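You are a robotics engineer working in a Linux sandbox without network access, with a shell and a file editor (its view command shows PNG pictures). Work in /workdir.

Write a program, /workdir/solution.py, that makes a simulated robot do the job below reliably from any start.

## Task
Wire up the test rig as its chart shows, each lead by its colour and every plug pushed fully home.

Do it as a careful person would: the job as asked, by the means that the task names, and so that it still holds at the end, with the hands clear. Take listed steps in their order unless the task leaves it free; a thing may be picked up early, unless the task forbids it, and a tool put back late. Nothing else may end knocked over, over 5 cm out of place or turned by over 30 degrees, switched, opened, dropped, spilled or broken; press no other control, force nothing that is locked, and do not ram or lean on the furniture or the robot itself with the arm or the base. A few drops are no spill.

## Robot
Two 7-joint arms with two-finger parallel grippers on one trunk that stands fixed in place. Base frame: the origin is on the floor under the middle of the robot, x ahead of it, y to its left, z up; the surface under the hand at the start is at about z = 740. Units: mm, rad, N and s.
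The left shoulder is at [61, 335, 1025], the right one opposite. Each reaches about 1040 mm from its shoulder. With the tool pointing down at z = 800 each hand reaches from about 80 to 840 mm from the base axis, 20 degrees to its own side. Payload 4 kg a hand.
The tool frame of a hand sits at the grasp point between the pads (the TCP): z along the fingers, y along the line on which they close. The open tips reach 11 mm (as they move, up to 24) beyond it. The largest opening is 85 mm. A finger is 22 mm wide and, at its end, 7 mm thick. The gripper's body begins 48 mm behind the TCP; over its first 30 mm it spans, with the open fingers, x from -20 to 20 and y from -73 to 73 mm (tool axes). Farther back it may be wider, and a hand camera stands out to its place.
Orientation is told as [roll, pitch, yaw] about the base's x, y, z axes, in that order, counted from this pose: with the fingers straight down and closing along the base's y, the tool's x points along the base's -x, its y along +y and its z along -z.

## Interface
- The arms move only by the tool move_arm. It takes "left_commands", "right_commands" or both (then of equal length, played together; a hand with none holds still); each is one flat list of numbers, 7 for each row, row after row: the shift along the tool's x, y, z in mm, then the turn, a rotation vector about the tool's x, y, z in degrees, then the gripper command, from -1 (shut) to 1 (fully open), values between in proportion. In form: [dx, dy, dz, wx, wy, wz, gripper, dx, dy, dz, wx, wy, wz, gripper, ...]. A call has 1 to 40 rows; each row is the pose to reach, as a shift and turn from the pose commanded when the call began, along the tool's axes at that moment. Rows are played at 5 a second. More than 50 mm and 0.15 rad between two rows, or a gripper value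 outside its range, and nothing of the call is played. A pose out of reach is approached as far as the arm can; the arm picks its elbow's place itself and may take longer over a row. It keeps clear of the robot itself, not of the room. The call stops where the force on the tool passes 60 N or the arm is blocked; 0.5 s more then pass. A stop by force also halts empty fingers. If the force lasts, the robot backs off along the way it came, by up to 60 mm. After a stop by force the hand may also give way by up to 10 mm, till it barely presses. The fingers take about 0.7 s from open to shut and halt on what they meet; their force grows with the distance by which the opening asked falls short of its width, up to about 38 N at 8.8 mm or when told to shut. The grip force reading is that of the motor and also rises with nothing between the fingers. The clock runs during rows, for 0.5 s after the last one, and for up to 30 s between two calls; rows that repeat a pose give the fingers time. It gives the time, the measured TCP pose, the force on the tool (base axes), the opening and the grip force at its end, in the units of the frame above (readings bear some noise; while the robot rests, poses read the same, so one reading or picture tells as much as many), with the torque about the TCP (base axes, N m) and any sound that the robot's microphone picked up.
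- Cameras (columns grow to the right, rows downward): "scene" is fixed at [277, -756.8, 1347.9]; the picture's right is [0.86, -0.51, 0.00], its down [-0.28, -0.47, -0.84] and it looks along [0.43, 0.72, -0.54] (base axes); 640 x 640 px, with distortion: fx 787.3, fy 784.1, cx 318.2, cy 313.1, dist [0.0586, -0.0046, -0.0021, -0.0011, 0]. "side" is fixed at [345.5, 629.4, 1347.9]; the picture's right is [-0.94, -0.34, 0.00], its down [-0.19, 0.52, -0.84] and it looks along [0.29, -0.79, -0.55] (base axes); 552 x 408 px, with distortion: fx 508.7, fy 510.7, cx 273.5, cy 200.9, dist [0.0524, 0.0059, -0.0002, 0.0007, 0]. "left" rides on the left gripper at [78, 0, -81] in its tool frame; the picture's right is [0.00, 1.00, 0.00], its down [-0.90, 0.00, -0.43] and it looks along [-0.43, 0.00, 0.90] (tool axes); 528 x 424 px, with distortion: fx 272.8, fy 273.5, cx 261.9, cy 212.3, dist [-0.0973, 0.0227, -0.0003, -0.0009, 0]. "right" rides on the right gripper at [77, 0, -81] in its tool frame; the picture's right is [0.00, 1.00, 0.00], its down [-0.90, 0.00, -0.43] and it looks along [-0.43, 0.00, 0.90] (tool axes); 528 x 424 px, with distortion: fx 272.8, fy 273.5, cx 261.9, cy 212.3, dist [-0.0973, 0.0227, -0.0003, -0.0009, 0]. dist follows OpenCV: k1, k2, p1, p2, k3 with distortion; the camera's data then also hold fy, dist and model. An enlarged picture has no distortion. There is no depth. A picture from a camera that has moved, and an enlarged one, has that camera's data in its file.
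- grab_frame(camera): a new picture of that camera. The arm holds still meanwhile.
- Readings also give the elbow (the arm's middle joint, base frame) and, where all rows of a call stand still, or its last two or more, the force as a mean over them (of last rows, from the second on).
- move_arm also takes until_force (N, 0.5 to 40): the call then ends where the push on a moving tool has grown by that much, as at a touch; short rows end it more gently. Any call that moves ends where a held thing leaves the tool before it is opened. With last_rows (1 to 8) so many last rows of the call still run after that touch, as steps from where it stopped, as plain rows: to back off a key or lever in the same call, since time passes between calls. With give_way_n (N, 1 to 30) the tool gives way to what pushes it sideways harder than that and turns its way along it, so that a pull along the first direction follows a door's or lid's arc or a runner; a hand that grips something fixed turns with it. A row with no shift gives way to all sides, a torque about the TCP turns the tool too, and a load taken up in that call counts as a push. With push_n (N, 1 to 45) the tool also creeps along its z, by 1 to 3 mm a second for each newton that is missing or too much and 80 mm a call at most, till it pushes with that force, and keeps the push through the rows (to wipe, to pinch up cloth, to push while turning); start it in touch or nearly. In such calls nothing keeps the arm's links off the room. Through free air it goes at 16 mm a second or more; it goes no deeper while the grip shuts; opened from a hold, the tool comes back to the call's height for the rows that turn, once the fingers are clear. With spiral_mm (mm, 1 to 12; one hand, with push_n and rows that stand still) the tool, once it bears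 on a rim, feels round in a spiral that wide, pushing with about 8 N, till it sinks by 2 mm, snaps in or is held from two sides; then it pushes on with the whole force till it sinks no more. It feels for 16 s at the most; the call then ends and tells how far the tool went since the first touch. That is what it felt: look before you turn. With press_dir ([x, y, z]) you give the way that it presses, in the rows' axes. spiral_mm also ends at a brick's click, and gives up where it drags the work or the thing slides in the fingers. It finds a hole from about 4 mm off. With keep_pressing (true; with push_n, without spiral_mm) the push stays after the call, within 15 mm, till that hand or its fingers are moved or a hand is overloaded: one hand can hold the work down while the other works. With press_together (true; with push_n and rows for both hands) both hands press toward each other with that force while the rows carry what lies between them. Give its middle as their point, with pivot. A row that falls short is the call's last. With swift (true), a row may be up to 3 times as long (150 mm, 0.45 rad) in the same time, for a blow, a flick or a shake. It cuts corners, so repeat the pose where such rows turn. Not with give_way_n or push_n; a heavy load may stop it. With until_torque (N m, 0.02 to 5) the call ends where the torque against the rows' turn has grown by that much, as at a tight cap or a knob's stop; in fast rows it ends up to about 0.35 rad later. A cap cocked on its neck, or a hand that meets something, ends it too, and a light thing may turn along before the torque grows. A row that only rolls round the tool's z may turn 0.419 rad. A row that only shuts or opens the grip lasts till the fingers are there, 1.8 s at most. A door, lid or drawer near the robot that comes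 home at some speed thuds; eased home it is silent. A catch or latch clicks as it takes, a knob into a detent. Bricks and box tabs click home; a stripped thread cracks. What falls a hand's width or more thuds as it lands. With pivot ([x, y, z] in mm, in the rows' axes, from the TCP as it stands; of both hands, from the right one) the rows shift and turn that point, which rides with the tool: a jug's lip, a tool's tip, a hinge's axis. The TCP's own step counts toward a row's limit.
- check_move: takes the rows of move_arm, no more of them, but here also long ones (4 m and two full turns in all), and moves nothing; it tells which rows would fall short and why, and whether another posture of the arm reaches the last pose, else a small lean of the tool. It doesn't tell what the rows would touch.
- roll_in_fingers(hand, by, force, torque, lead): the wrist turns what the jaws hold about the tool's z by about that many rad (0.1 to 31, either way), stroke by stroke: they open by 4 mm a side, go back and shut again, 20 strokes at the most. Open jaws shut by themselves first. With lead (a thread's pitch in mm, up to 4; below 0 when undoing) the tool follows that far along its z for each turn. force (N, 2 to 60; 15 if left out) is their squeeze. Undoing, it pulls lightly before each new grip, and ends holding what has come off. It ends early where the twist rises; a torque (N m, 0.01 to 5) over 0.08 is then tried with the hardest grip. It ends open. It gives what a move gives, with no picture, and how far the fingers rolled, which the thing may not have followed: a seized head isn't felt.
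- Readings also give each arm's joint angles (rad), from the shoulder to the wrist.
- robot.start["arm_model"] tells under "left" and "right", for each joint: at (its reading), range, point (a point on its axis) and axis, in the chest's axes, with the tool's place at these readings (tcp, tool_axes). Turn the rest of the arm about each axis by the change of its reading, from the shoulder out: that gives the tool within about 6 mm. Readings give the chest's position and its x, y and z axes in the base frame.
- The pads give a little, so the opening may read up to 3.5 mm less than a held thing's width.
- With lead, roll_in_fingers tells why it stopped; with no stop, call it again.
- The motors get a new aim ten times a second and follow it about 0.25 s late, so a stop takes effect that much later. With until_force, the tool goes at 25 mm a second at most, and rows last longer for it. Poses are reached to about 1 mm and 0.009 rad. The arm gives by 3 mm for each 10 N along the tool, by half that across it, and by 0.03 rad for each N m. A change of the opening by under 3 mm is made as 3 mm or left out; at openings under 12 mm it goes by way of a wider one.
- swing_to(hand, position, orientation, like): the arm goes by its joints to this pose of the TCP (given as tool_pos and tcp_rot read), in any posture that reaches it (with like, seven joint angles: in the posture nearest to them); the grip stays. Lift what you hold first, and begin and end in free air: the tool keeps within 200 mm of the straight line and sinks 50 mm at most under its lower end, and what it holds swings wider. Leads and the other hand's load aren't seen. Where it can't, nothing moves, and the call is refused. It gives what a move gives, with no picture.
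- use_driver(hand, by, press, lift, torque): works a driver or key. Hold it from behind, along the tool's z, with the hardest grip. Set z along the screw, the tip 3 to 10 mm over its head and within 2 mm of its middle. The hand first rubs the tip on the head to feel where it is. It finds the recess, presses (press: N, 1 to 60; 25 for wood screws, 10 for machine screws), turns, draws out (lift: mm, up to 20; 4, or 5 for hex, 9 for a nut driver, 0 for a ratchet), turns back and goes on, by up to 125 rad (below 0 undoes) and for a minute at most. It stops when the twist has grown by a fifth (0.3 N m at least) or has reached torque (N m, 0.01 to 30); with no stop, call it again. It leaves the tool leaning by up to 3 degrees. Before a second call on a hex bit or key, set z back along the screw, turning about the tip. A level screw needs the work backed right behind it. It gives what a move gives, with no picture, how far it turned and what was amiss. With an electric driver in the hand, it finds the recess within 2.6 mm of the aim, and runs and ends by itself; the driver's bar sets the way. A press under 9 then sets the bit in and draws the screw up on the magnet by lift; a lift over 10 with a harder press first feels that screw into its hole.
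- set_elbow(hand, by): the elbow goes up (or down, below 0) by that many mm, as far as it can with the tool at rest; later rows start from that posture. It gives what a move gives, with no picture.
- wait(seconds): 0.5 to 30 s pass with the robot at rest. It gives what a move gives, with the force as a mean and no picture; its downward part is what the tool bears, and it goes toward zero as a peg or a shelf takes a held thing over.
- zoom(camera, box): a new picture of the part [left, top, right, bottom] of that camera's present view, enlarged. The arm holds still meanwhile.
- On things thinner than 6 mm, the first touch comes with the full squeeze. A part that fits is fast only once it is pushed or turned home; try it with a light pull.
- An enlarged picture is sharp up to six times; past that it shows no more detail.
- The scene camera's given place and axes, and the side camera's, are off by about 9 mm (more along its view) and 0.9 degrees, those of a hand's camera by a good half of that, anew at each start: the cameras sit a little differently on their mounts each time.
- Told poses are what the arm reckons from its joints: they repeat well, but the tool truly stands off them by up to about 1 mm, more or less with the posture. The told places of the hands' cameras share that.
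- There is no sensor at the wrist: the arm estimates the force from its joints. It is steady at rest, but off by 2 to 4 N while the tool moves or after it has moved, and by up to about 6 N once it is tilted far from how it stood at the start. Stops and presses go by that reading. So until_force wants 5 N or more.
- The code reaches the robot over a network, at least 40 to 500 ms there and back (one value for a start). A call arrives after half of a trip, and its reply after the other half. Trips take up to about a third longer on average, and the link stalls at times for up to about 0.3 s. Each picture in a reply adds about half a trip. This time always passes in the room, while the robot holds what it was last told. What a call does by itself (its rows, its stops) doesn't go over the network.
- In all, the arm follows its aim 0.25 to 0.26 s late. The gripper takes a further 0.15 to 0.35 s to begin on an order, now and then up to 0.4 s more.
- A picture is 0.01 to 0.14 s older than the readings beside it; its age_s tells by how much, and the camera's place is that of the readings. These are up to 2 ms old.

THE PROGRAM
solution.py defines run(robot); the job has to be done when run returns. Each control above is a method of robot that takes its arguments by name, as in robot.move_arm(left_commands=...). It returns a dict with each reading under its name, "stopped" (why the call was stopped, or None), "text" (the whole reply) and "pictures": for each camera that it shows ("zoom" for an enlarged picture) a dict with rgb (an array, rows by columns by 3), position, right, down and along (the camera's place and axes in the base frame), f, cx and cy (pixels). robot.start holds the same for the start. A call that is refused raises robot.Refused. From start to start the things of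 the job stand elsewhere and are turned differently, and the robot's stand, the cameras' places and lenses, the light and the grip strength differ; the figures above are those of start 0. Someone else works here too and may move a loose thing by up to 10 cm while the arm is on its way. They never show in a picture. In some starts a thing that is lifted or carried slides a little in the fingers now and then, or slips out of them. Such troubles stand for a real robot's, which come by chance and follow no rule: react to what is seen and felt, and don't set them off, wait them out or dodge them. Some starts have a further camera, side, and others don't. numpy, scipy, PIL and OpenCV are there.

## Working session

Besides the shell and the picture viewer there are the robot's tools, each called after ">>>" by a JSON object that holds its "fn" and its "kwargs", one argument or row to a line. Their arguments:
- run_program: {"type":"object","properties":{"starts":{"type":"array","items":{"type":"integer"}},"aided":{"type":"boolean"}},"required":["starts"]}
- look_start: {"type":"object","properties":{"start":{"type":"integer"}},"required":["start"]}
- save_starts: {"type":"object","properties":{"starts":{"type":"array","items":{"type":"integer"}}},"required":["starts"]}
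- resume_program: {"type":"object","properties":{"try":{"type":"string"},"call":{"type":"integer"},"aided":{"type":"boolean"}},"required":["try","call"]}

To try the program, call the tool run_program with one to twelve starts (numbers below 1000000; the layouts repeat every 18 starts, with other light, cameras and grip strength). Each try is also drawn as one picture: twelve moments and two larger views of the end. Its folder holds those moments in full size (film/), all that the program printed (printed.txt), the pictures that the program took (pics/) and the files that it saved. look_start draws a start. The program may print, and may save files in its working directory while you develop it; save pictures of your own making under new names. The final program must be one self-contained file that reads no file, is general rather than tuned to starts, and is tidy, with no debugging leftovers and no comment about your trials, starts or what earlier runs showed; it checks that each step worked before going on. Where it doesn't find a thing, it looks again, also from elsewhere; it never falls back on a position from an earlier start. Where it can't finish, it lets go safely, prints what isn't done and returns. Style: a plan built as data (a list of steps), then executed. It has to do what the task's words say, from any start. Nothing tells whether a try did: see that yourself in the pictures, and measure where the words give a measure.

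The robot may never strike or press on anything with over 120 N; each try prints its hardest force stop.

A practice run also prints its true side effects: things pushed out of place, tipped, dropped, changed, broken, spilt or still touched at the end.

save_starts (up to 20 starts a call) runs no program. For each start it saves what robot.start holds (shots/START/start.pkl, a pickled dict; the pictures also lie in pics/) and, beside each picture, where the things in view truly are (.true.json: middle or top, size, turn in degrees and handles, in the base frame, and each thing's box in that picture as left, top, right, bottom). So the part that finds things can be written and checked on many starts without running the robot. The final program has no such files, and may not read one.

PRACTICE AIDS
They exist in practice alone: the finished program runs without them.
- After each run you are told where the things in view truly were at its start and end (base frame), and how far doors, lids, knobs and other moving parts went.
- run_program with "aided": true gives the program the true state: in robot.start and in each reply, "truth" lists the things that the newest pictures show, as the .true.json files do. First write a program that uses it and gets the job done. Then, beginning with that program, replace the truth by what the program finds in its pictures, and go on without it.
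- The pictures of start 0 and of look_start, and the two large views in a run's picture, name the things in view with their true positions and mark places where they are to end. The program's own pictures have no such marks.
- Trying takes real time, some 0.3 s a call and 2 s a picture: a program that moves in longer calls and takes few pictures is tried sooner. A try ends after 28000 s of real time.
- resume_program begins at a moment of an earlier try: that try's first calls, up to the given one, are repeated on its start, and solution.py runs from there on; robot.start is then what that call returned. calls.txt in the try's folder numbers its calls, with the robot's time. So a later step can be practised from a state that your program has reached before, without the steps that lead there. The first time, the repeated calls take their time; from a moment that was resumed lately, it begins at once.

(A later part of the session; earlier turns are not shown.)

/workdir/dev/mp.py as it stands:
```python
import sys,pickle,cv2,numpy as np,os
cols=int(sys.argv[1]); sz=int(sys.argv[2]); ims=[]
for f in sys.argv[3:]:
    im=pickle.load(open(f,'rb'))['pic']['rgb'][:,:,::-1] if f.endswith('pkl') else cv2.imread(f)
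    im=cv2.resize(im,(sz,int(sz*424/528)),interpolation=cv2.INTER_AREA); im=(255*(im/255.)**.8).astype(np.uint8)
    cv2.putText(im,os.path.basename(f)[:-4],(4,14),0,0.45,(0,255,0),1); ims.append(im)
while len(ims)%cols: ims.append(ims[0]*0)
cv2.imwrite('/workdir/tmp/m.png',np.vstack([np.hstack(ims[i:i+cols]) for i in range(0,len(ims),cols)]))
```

View /workdir/tmp/m.png

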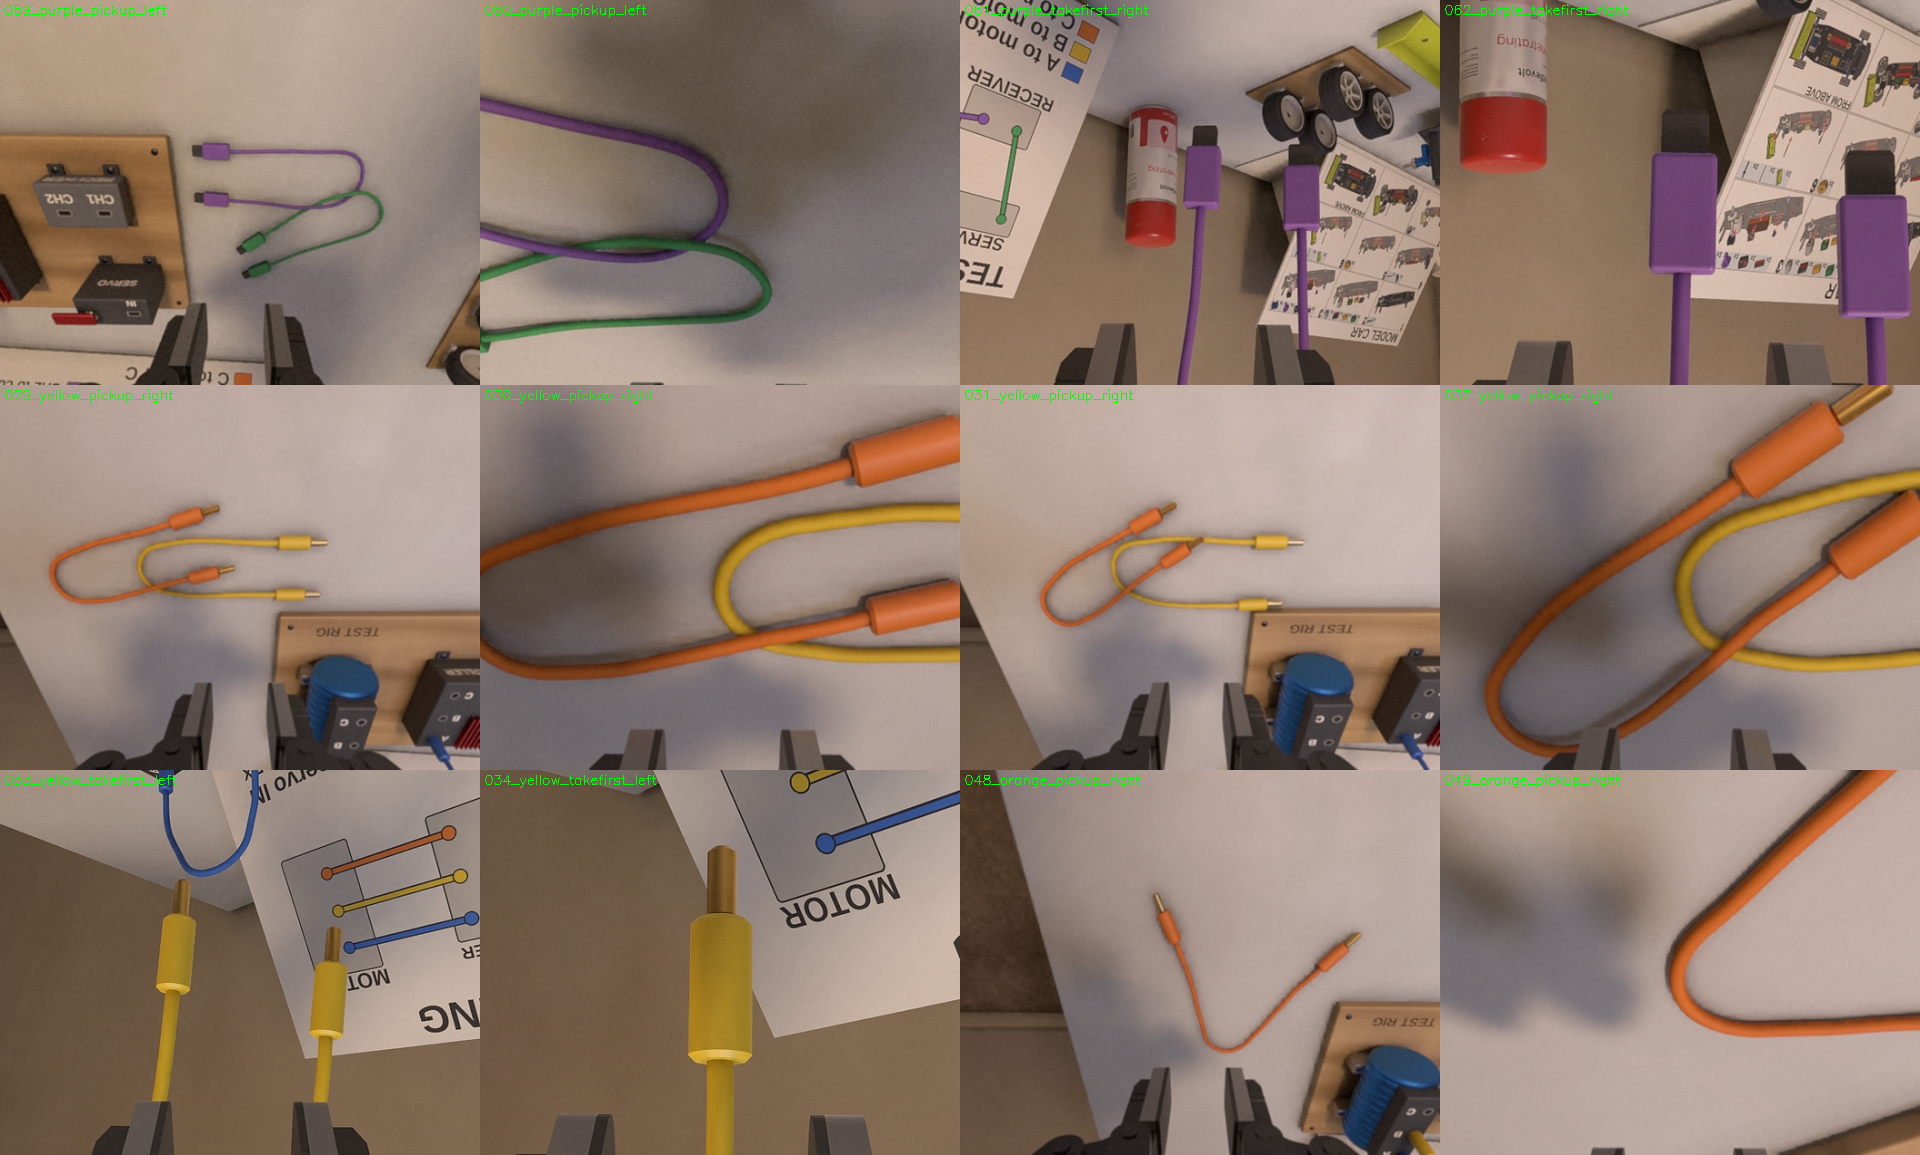

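```bash
cd /workdir; sed -n 232,300p runs/014_start13/printed.txt | grep -v margins | cut -c1-190; grep -A40 SETBACKS runs/014_start13/printed.txt | cut -c1-120 | tail -22
```

```text
    cord shift [ 0. -1.  0.] at [814.9 246.2 742. ]
      ! c352 ["stopped in row 10 (left hand): the force on the tool changed by as much as was asked; the commanded pose now lies on the row's line, as far along as the tool got"]
    grip left 0 -> 1.1 corner [819.5 260.6 741.3]
[573 s c355 p97] take_first green [] w 1.1 25.8
    p98 plugs [(array([ 3.6, -5.3,  0.8]), 'tilt', array([-6.1, -0.6, 56.7]), 'yaw 6', 'err', array([ 0.2, -2.5,  2.2])), (array([-8.2, 24.8,  2.7]), 'tilt', array([-6.6,  0.1, 56.6]), 'yaw 
    p99 plugs [(array([ 0.6, -0.2, -0.3]), 'tilt', array([-6.1, -0.7, 56.7]), 'yaw 1', 'err', array([ 0.6, -2.8,  1.9]))] true 
    grip right 0 -> 11.0 corner [ 545.2   -1.  1037.2]
    grip left 26.0 -> 25.8 corner [ 530.3    8.7 1154.6]
[591 s c364 p99] take_second green [] w 25.8 11.0
    p100 plugs [(array([-12.2,   1.1,   1.3]), 'tilt', array([-2.6,  7.5, 56.4]), 'yaw 2', 'err', array([ 2.1, -1. ,  2.7]))] true 
    p101 plugs [(array([-0.1,  0. ,  0.3]), 'tilt', array([-1.6,  8.2, 56.4]), 'yaw -10', 'err', array([ 1.6, -1.4,  3. ]))] true 
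    grip left 0 -> 11.0 corner [541.9   4.7 930. ]
[605 s c371 p101] measure_plugs green [] w 11.0 11.0
    held left corner [ 0.8 -0.1  7. ] lean 53.9 agree ['55/73', '40/63'] err [ 1.8 -1.5  2.5]
    held right corner [1.4 2.7 6.3] lean 52.9 agree ['35/60', '64/87'] err [ 1.6 -2.8  2.4]
[608 s c376 p105] plug_in green ['right'] w 10.6 11.0
    rings 0
    held right corner [-0.4  2.1 13.5] lean 54.6 agree ['36/80', '65/93'] err [ 3.1 -2.2  2.5]
setback: the green plug and receiver CH1 can't be seen together
[619 s c382 p108] take_stock  [] w 10.6 10.6
[622 s c383 p108] measure_plugs green [] w 10.6 10.6
    held left corner [0.9 0.  7.1] lean 52.7 agree ['58/74', '43/65'] err [ 1.4 -2.2  2.4]
    held right corner [ 2.3  2.5 14. ] lean 53.7 agree ['59/84', '82/98'] err [ 1.  -2.5  1.6]
    grip right 26.0 -> 25.8 corner [ 539.4  -52.9 1020.2]
setback: the green plug sits badly in the right hand
[632 s c390 p112] take_stock  [] w 10.6 25.8
[632 s c390 p112] take_second green [] w 10.6 25.8
    p113 plugs [(array([ 19.9,  -0.4, -20.9]), 'tilt', array([24.4, -8.7, 50.8]), 'yaw 81', 'err', array([24.2, -1.8, -8.1]))] true 
    FACE twist 81.65125615353884
    p114 plugs [(array([ -0.5, -24.5,  10.4]), 'tilt', array([ 9.1, 42.7, 36.6]), 'yaw -10', 'err', array([ 0.2, -1.4,  2. ]))] true 
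    p115 plugs [(array([ 1.2,  0.3, -0.4]), 'tilt', array([14.9, 40.8, 36.9]), 'yaw -17', 'err', array([ 1.1, -1.2,  1.6]))] true 
    grip right 0 -> 11.0 corner [583.6  -8.7 914.8]
[659 s c400 p115] measure_plugs green [] w 11.0 11.0
    gap -19.2
    MOVE the hands would touch measure_plugs 1292 [('left', array([-20.5,  82. , -82.9]), 370, array([ 1.2,  0.7,  1.1,  0.8,  2.7, -1.6, -2.1])), ('right', array([-34.3, -65.7, 115. ]), 389
setback: the hands would touch
[659 s c400 p115] take_stock  [] w 11.0 11.0
[659 s c400 p115] measure_plugs green [] w 11.0 11.0
    gap -18.7
    MOVE the hands would touch measure_plugs 1292 [('left', array([-20.5,  82. , -82.9]), 370, array([ 1.2,  0.7,  1.1,  0.8,  2.7, -1.6, -2.1])), ('right', array([-34.3, -65.7, 115. ]), 389
setback: the hands would touch
[659 s c400 p115] take_stock  [] w 11.0 11.0
[659 s c400 p115] lay_down green [] w 11.0 11.0
    grip right 26.0 -> 25.8 corner [583.6  -8.7 914.8]
    grip left 26.0 -> 25.8 corner [481.5 130.9 764.4]
[678 s c407 p115] pick_up green [] w 25.8 25.8
    line 276 grips [(16, -88), (19, -83), (20, 63)]
    cord shift [-3.5 -1.   0. ] at [596.8  77.6 742. ]
      ! c413 ["stopped in row 10 (left hand): the force on the tool changed by as much as was asked; the commanded pose now lies on the row's line, as far along as the tool got"]
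    grip left 0 -> 1.5 corner [601.6  77.  740.5]
[697 s c416 p117] take_first green [] w 1.5 25.8
    p118 plugs [(array([ 1. , -5.3, 18.5]), 'tilt', array([ 20.2, -32.9,  41.9]), 'yaw 18', 'err', array([ 2.2, -2.1,  1.5])), (array([-54.4,  19.6,  38.6]), 'tilt', array([-51.9,  -4.9,  22
    p119 plugs [(array([-1.2, -1.7, -0.3]), 'tilt', array([  5.7, -34.4,  45.1]), 'yaw 16', 'err', array([-0.3, -3.9,  1.5]))] true 
    p120 plugs [(array([ 0.1,  0.4, -0.5]), 'tilt', array([ 12.1, -32.9,  45. ]), 'yaw 20', 'err', array([ 0. , -4.4,  1. ])), (array([-46.6, -41.2,  19.4]), 'tilt', array([48. , 30.5, -4.1]
    grip right 0 -> 10.6 corner [ 548.4   -6.4 1052.1]
    grip left 26.0 -> 25.5 corner [ 527.6    8.7 1153.6]
[718 s c427 p120] take_second green [] w 25.5 10.6
  342s pickup: the orange lead is no longer where it was
  353s pickup: the orange lead is no longer where it was
  364s pickup: the orange lead is no longer where it was
  375s pickup: the orange lead is no longer where it was
  385s pickup: the orange lead is no longer where it was
  396s pickup: the orange lead is no longer where it was
  407s pickup: the orange lead is no longer where it was
  419s pickup: the orange lead is no longer where it was
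  515s pluginL: the purple plug and receiver CH2 can't be seen together
  619s pluginR: the green plug and receiver CH1 can't be seen together
  632s measureplugs: the green plug sits badly in the right hand
  659s measureplugs: the hands would touch
  659s measureplugs: the hands would touch
  745s takesecond: the fingers did not get the green plug
  758s takesecond: the left hand fell short of its aim
  776s takesecond: the fingers did not get the green plug
  813s takefirst: the hands would touch
  833s takefirst: the fingers did not get the green plug
  838s takefirst: the hands would touch
  908s takefirst: the fingers did not get the green plug
  928s takefirst: the fingers did not get the green plug
HOME [2, 2, 0, 2, 0]
```

```bash
cd /workdir; grep -A40 SETBACKS runs/014_start7/printed.txt | cut -c1-120; grep -A40 SETBACKS runs/014_start2/printed.txt | cut -c1-120; grep -B7 "pressed False" runs/014_start14/printed.txt | cut -c1-130 | head -40
```

```text
SETBACKS
  104s pickup: the fingers did not get the yellow cord
  258s pluginL: the orange plug and controller C can't be seen together
  360s pluginL: the purple plug and receiver CH2 can't be seen together
  366s pluginL: the purple plug and receiver CH2 can't be seen together
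  372s pluginL: the purple plug and receiver CH2 can't be seen together
  386s unplugR: there is no purple plug in controller RX
  429s takesecond: the right hand fell short of its aim
  436s takesecond: the right hand fell short of its aim
  444s takesecond: the right hand fell short of its aim
  457s pickup: the purple lead lies where it can't be gripped
  459s pickup: the purple lead lies where it can't be gripped
  462s pickup: the purple lead lies where it can't be gripped
  464s pickup: the purple lead lies where it can't be gripped
  467s pickup: the purple lead lies where it can't be gripped
  512s pluginR: the left hand fell short of its aim
  516s pluginR: the left hand fell short of its aim
  523s pluginR: the left hand fell short of its aim
  575s pickup: the green lead is not in sight
  614s pickup: the green lead is not in sight
  650s pickup: the green lead is not in sight
  693s pickup: the green lead is not in sight
  729s pickup: the green lead is not in sight
  764s pickup: the green lead is not in sight
  799s pickup: the green lead is not in sight
  835s pickup: the green lead is not in sight
  878s pickup: the green lead is not in sight
HOME [2, 2, 2, 0, 0]
SETBACKS
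  408s pluginL: the purple plug and receiver CH2 can't be seen together
  415s pluginL: the purple plug and receiver CH2 can't be seen together
  422s pluginL: the purple plug and receiver CH2 can't be seen together
  494s pluginL: the purple plug and receiver CH2 can't be seen together
  502s pluginL: the purple plug and receiver CH2 can't be seen together
  508s pluginL: the purple plug and receiver CH2 can't be seen together
  542s takesecond: the left hand fell short of its aim
  557s takesecond: the left hand fell short of its aim
  571s takesecond: the left hand fell short of its aim
  587s pickup: the purple lead lies where it can't be gripped
  590s pickup: the purple lead lies where it can't be gripped
  592s pickup: the purple lead lies where it can't be gripped
  666s pluginL: the green plug and servo IN can't be seen together
  672s pluginL: the green plug and servo IN can't be seen together
  693s pluginL: the green plug and servo IN can't be seen together
  732s measureplugs: the hands would touch
  732s measureplugs: the hands would touch
  732s measureplugs: the hands would touch
  812s takesecond: the green plug does not come to rest
  842s takesecond: the green plug does not come to rest
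  864s measureplugs: the green plug sits badly in the right hand
  877s takesecond: the hands would touch
  912s takefirst: the hands would touch
  916s takefirst: the hands would touch
HOME [2, 2, 2, 0, 0]
    held right corner [-2.3  1.5  6.7] lean 53.4 agree ['36/55', '65/85'] err [ 1.5 -1.2  0.1]
        tip [0.2 0.1 1.9] rot [-0.2 -0.2 -0. ] F [ 2.7 -1.2  0.8] cmd [-0.  -0.3 -0.3] 11.3
        tip [ 0.3  0.4 -0.4] rot [-0.1 -0.2  0.1] F [ 2.6 -0.4  1.2] cmd [ 1.4 -0.6  2.4] 11.3
        tip [ 0.2  0.6 -1.7] rot [-0.1 -0.3 -0. ] F [ 2.4 -1.   4.2] cmd [ 1.5 -0.8  1.3] 11.3
        tip [ 0.3  0.7 -1.8] rot [ 0.  -0.5  0.1] F [ 0.4 -1.2  8.9] cmd [ 1.5 -1.  -1. ] 11.3
        tip [ 0.2  0.6 -1.7] rot [ 0.  -0.6 -0. ] F [-0.6 -1.7 12. ] cmd [ 1.6 -1.2 -3.4] 11.3
        tip [ 0.3  0.7 -1.7] rot [-0.1 -0.3  0.1] F [ 2.6 -0.9  4.6] cmd [ 1.5 -1.8 -5.9] 11.3
    pressed False 6
--
        tip [-0.1 -0.6  1.9] rot [-0.2  0.1 -0.2] F [ 1.4 -3.3  2.5] cmd [ 0.4  0.7 -0.7] 10.8
        tip [-0.2 -0.3 -0.9] rot [-0.2  0.1 -0.1] F [ 1.8 -2.3  1.7] cmd [-0.   0.1  3.1] 10.8
        tip [ 0.  -0.5 -0.9] rot [-0.2 -0.  -0.1] F [ 1.1 -1.5  4.7] cmd [-0.1  0.2  0.7] 10.8
        tip [ 0.2 -0.6 -0.9] rot [-0.3 -0.1 -0.1] F [-0.1 -0.9  8. ] cmd [-0.1  0.2 -1.7] 10.8
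        tip [ 0.2 -0.6 -0.9] rot [-0.3 -0.2 -0.1] F [-1.9 -0.1 12.6] cmd [-0.1  0.1 -4.1] 10.8
        tip [ 0.5 -0.9 -0.8] rot [-0.2  0.1 -0.5] F [-2.7 -0.4 14.6] cmd [-0.7  0.4 -6.6] 11.3
        tip [-0.9 -0.6 -0.8] rot [-0.2  0.1 -0.1] F [ 2.1 -3.3  2. ] cmd [ 0.6  0.2 -9. ] 11.3
    pressed False 10
--
        tip [-0.2 -0.6  1.4] rot [0.  0.  0.2] F [ 0.9 -2.8  1.3] cmd [-0.5  1.2  0.3] 10.8
        tip [-0.6  0.7  1.3] rot [0.  0.  0.2] F [ 1.7 -3.4 -0.8] cmd [ 0.2 -0.7  0.4] 10.8
        tip [-0.3  0.6 -0.9] rot [0.  0.  0.2] F [ 0.9 -3.1  1.2] cmd [0.2 0.1 2.7] 10.8
        tip [-0.2  0.3 -1. ] rot [-0.1 -0.   0.2] F [ 0.7 -2.7  4.7] cmd [0.1 0.3 0.4] 10.8
        tip [-0.1  0.2 -1. ] rot [-0.1 -0.4 -0.3] F [-0.7 -1.8  8.7] cmd [ 0.   0.4 -1.9] 10.8
        tip [ 0.1  0.1 -1.1] rot [-0.1 -0.1  0.3] F [-1.3 -1.5 10.7] cmd [-0.6  0.8 -4.3] 10.8
        tip [ 0.   0.2 -1. ] rot [-0.1 -0.1 -0.2] F [ 1.9 -2.7  1.4] cmd [-0.7  0.9 -6.7] 10.8
    pressed False 9
--
        tip [ 0.2 -0.5  1.6] rot [-0.1  0.  -0.4] F [ 2.1 -2.4  1.7] cmd [-0.8  0.8 -0.3] 10.8
        tip [ 0.4 -0.6  1.7] rot [ 0.  -0.5  0.1] F [ 2.5 -2.6  0.5] cmd [-0.2  0.5 -0.2] 10.8
        tip [ 0.4 -0.4 -0.8] rot [ 0.  -0.5  0.1] F [ 2.5 -3.3  0.8] cmd [-0.4  0.6  2.2] 10.8
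        tip [ 0.5 -0.4 -0.8] rot [ 0.  -0.6  0.1] F [ 1.5 -2.7  4.3] cmd [-0.4  0.6 -0.2] 10.8
        tip [ 0.5 -0.4 -0.9] rot [-0.1 -0.7  0.1] F [-0.2 -1.9  9. ] cmd [-0.3  0.5 -2.5] 10.8
        tip [ 0.6 -0.4 -0.9] rot [-0.  -0.3  0.3] F [-2.2 -0.9 12. ] cmd [-0.7  0.3 -5. ] 10.8
        tip [ 0.1  0.2 -0.8] rot [-0.1 -0.3  0.2] F [ 2.  -2.4  1.2] cmd [-0.1 -0.5 -7.4] 10.8
    pressed False 9
```

```bash
cd /workdir; ls runs/014_start7 | grep pickup | tail -42 | head -22 | tr '\n' ' '; grep -n "grips\|grip .*corner" runs/014_start7/printed.txt | sed -n '/ line /,$p' | tail -22 | cut -c1-120;  python3 dev/mp.py 4 480 $(ls runs/014_start7/*purple_pickup*.pkl | sed -n 3p) $(ls runs/014_start7/*green_pickup*.pkl | head -8) $(ls runs/014_start2/*purple_pickup*.pkl | sed -n 3p) $(ls runs/014_start13/*green_pickup*.pkl | sed -n 3,4p)
```

```text
251_green_pickup_right.pkl 252_green_pickup_right.pkl 253_green_pickup_right.pkl 254_green_pickup_right.pkl 255_green_pickup_left.pkl 256_green_pickup_right.pkl 257_green_pickup_right.pkl 258_green_pickup_right.pkl 259_green_pickup_right.pkl 260_green_pickup_right.pkl 261_green_pickup_right.pkl 262_green_pickup_right.pkl 263_green_pickup_left.pkl 264_green_pickup_right.pkl 265_green_pickup_right.pkl 266_green_pickup_right.pkl 267_green_pickup_right.pkl 268_green_pickup_right.pkl 269_green_pickup_right.pkl 270_green_pickup_right.pkl 271_green_pickup_right.pkl 272_green_pickup_right.pkl 175:    grip left 0 -> 11.3 corner [583.7 -45.1 909.2]
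189:    grip right 17.5 -> 17.7 corner [590.7 -40.6 796.2]
210:    grip left 26.0 -> 25.5 corner [579.8  26.9 820.3]
214:    grip right 0 -> 0.0 corner [593.  -41.5 794.9]
217:    grip right 26.0 -> 26.1 corner [593.  -41.5 794.9]
220:    line 275 grips [(0, -12), (5, -12), (5, -11)]
223:    grip left 0 -> 1.2 corner [527.5 283.6 740.6]
228:    grip right 0 -> 11.3 corner [ 548.1   -2.2 1053.8]
229:    grip left 26.0 -> 26.1 corner [ 528.6   10.  1153.7]
253:    grip right 26.0 -> 25.5 corner [ 443.6 -149.5  765.6]
256:    line 278 grips [(2, -59), (5, -51), (7, -59)]
261:    line 278 grips [(3, -61), (5, -53), (8, -61)]
266:    line 277 grips [(2, -60), (5, -52), (7, -60)]
271:    line 278 grips [(2, -60), (5, -52), (7, -60)]
276:    line 278 grips [(3, -60), (5, -52), (8, -60)]
281:    line 279 grips [(0, 13), (5, 13), (5, 27)]
284:    grip left 0 -> 0.0 corner [629.2 302.6 740.6]
289:    grip right 0 -> 10.7 corner [ 540.     2.  1034.1]
290:    grip left 26.0 -> 26.1 corner [ 528.6    8.  1153. ]
295:    grip left 0 -> 10.7 corner [541.2   3.8 926.1]
328:    grip left 26.0 -> 25.5 corner [519.9 146.6 946.4]
329:    grip right 26.0 -> 25.5 corner [ 443.6 -147.9  763.8]
```

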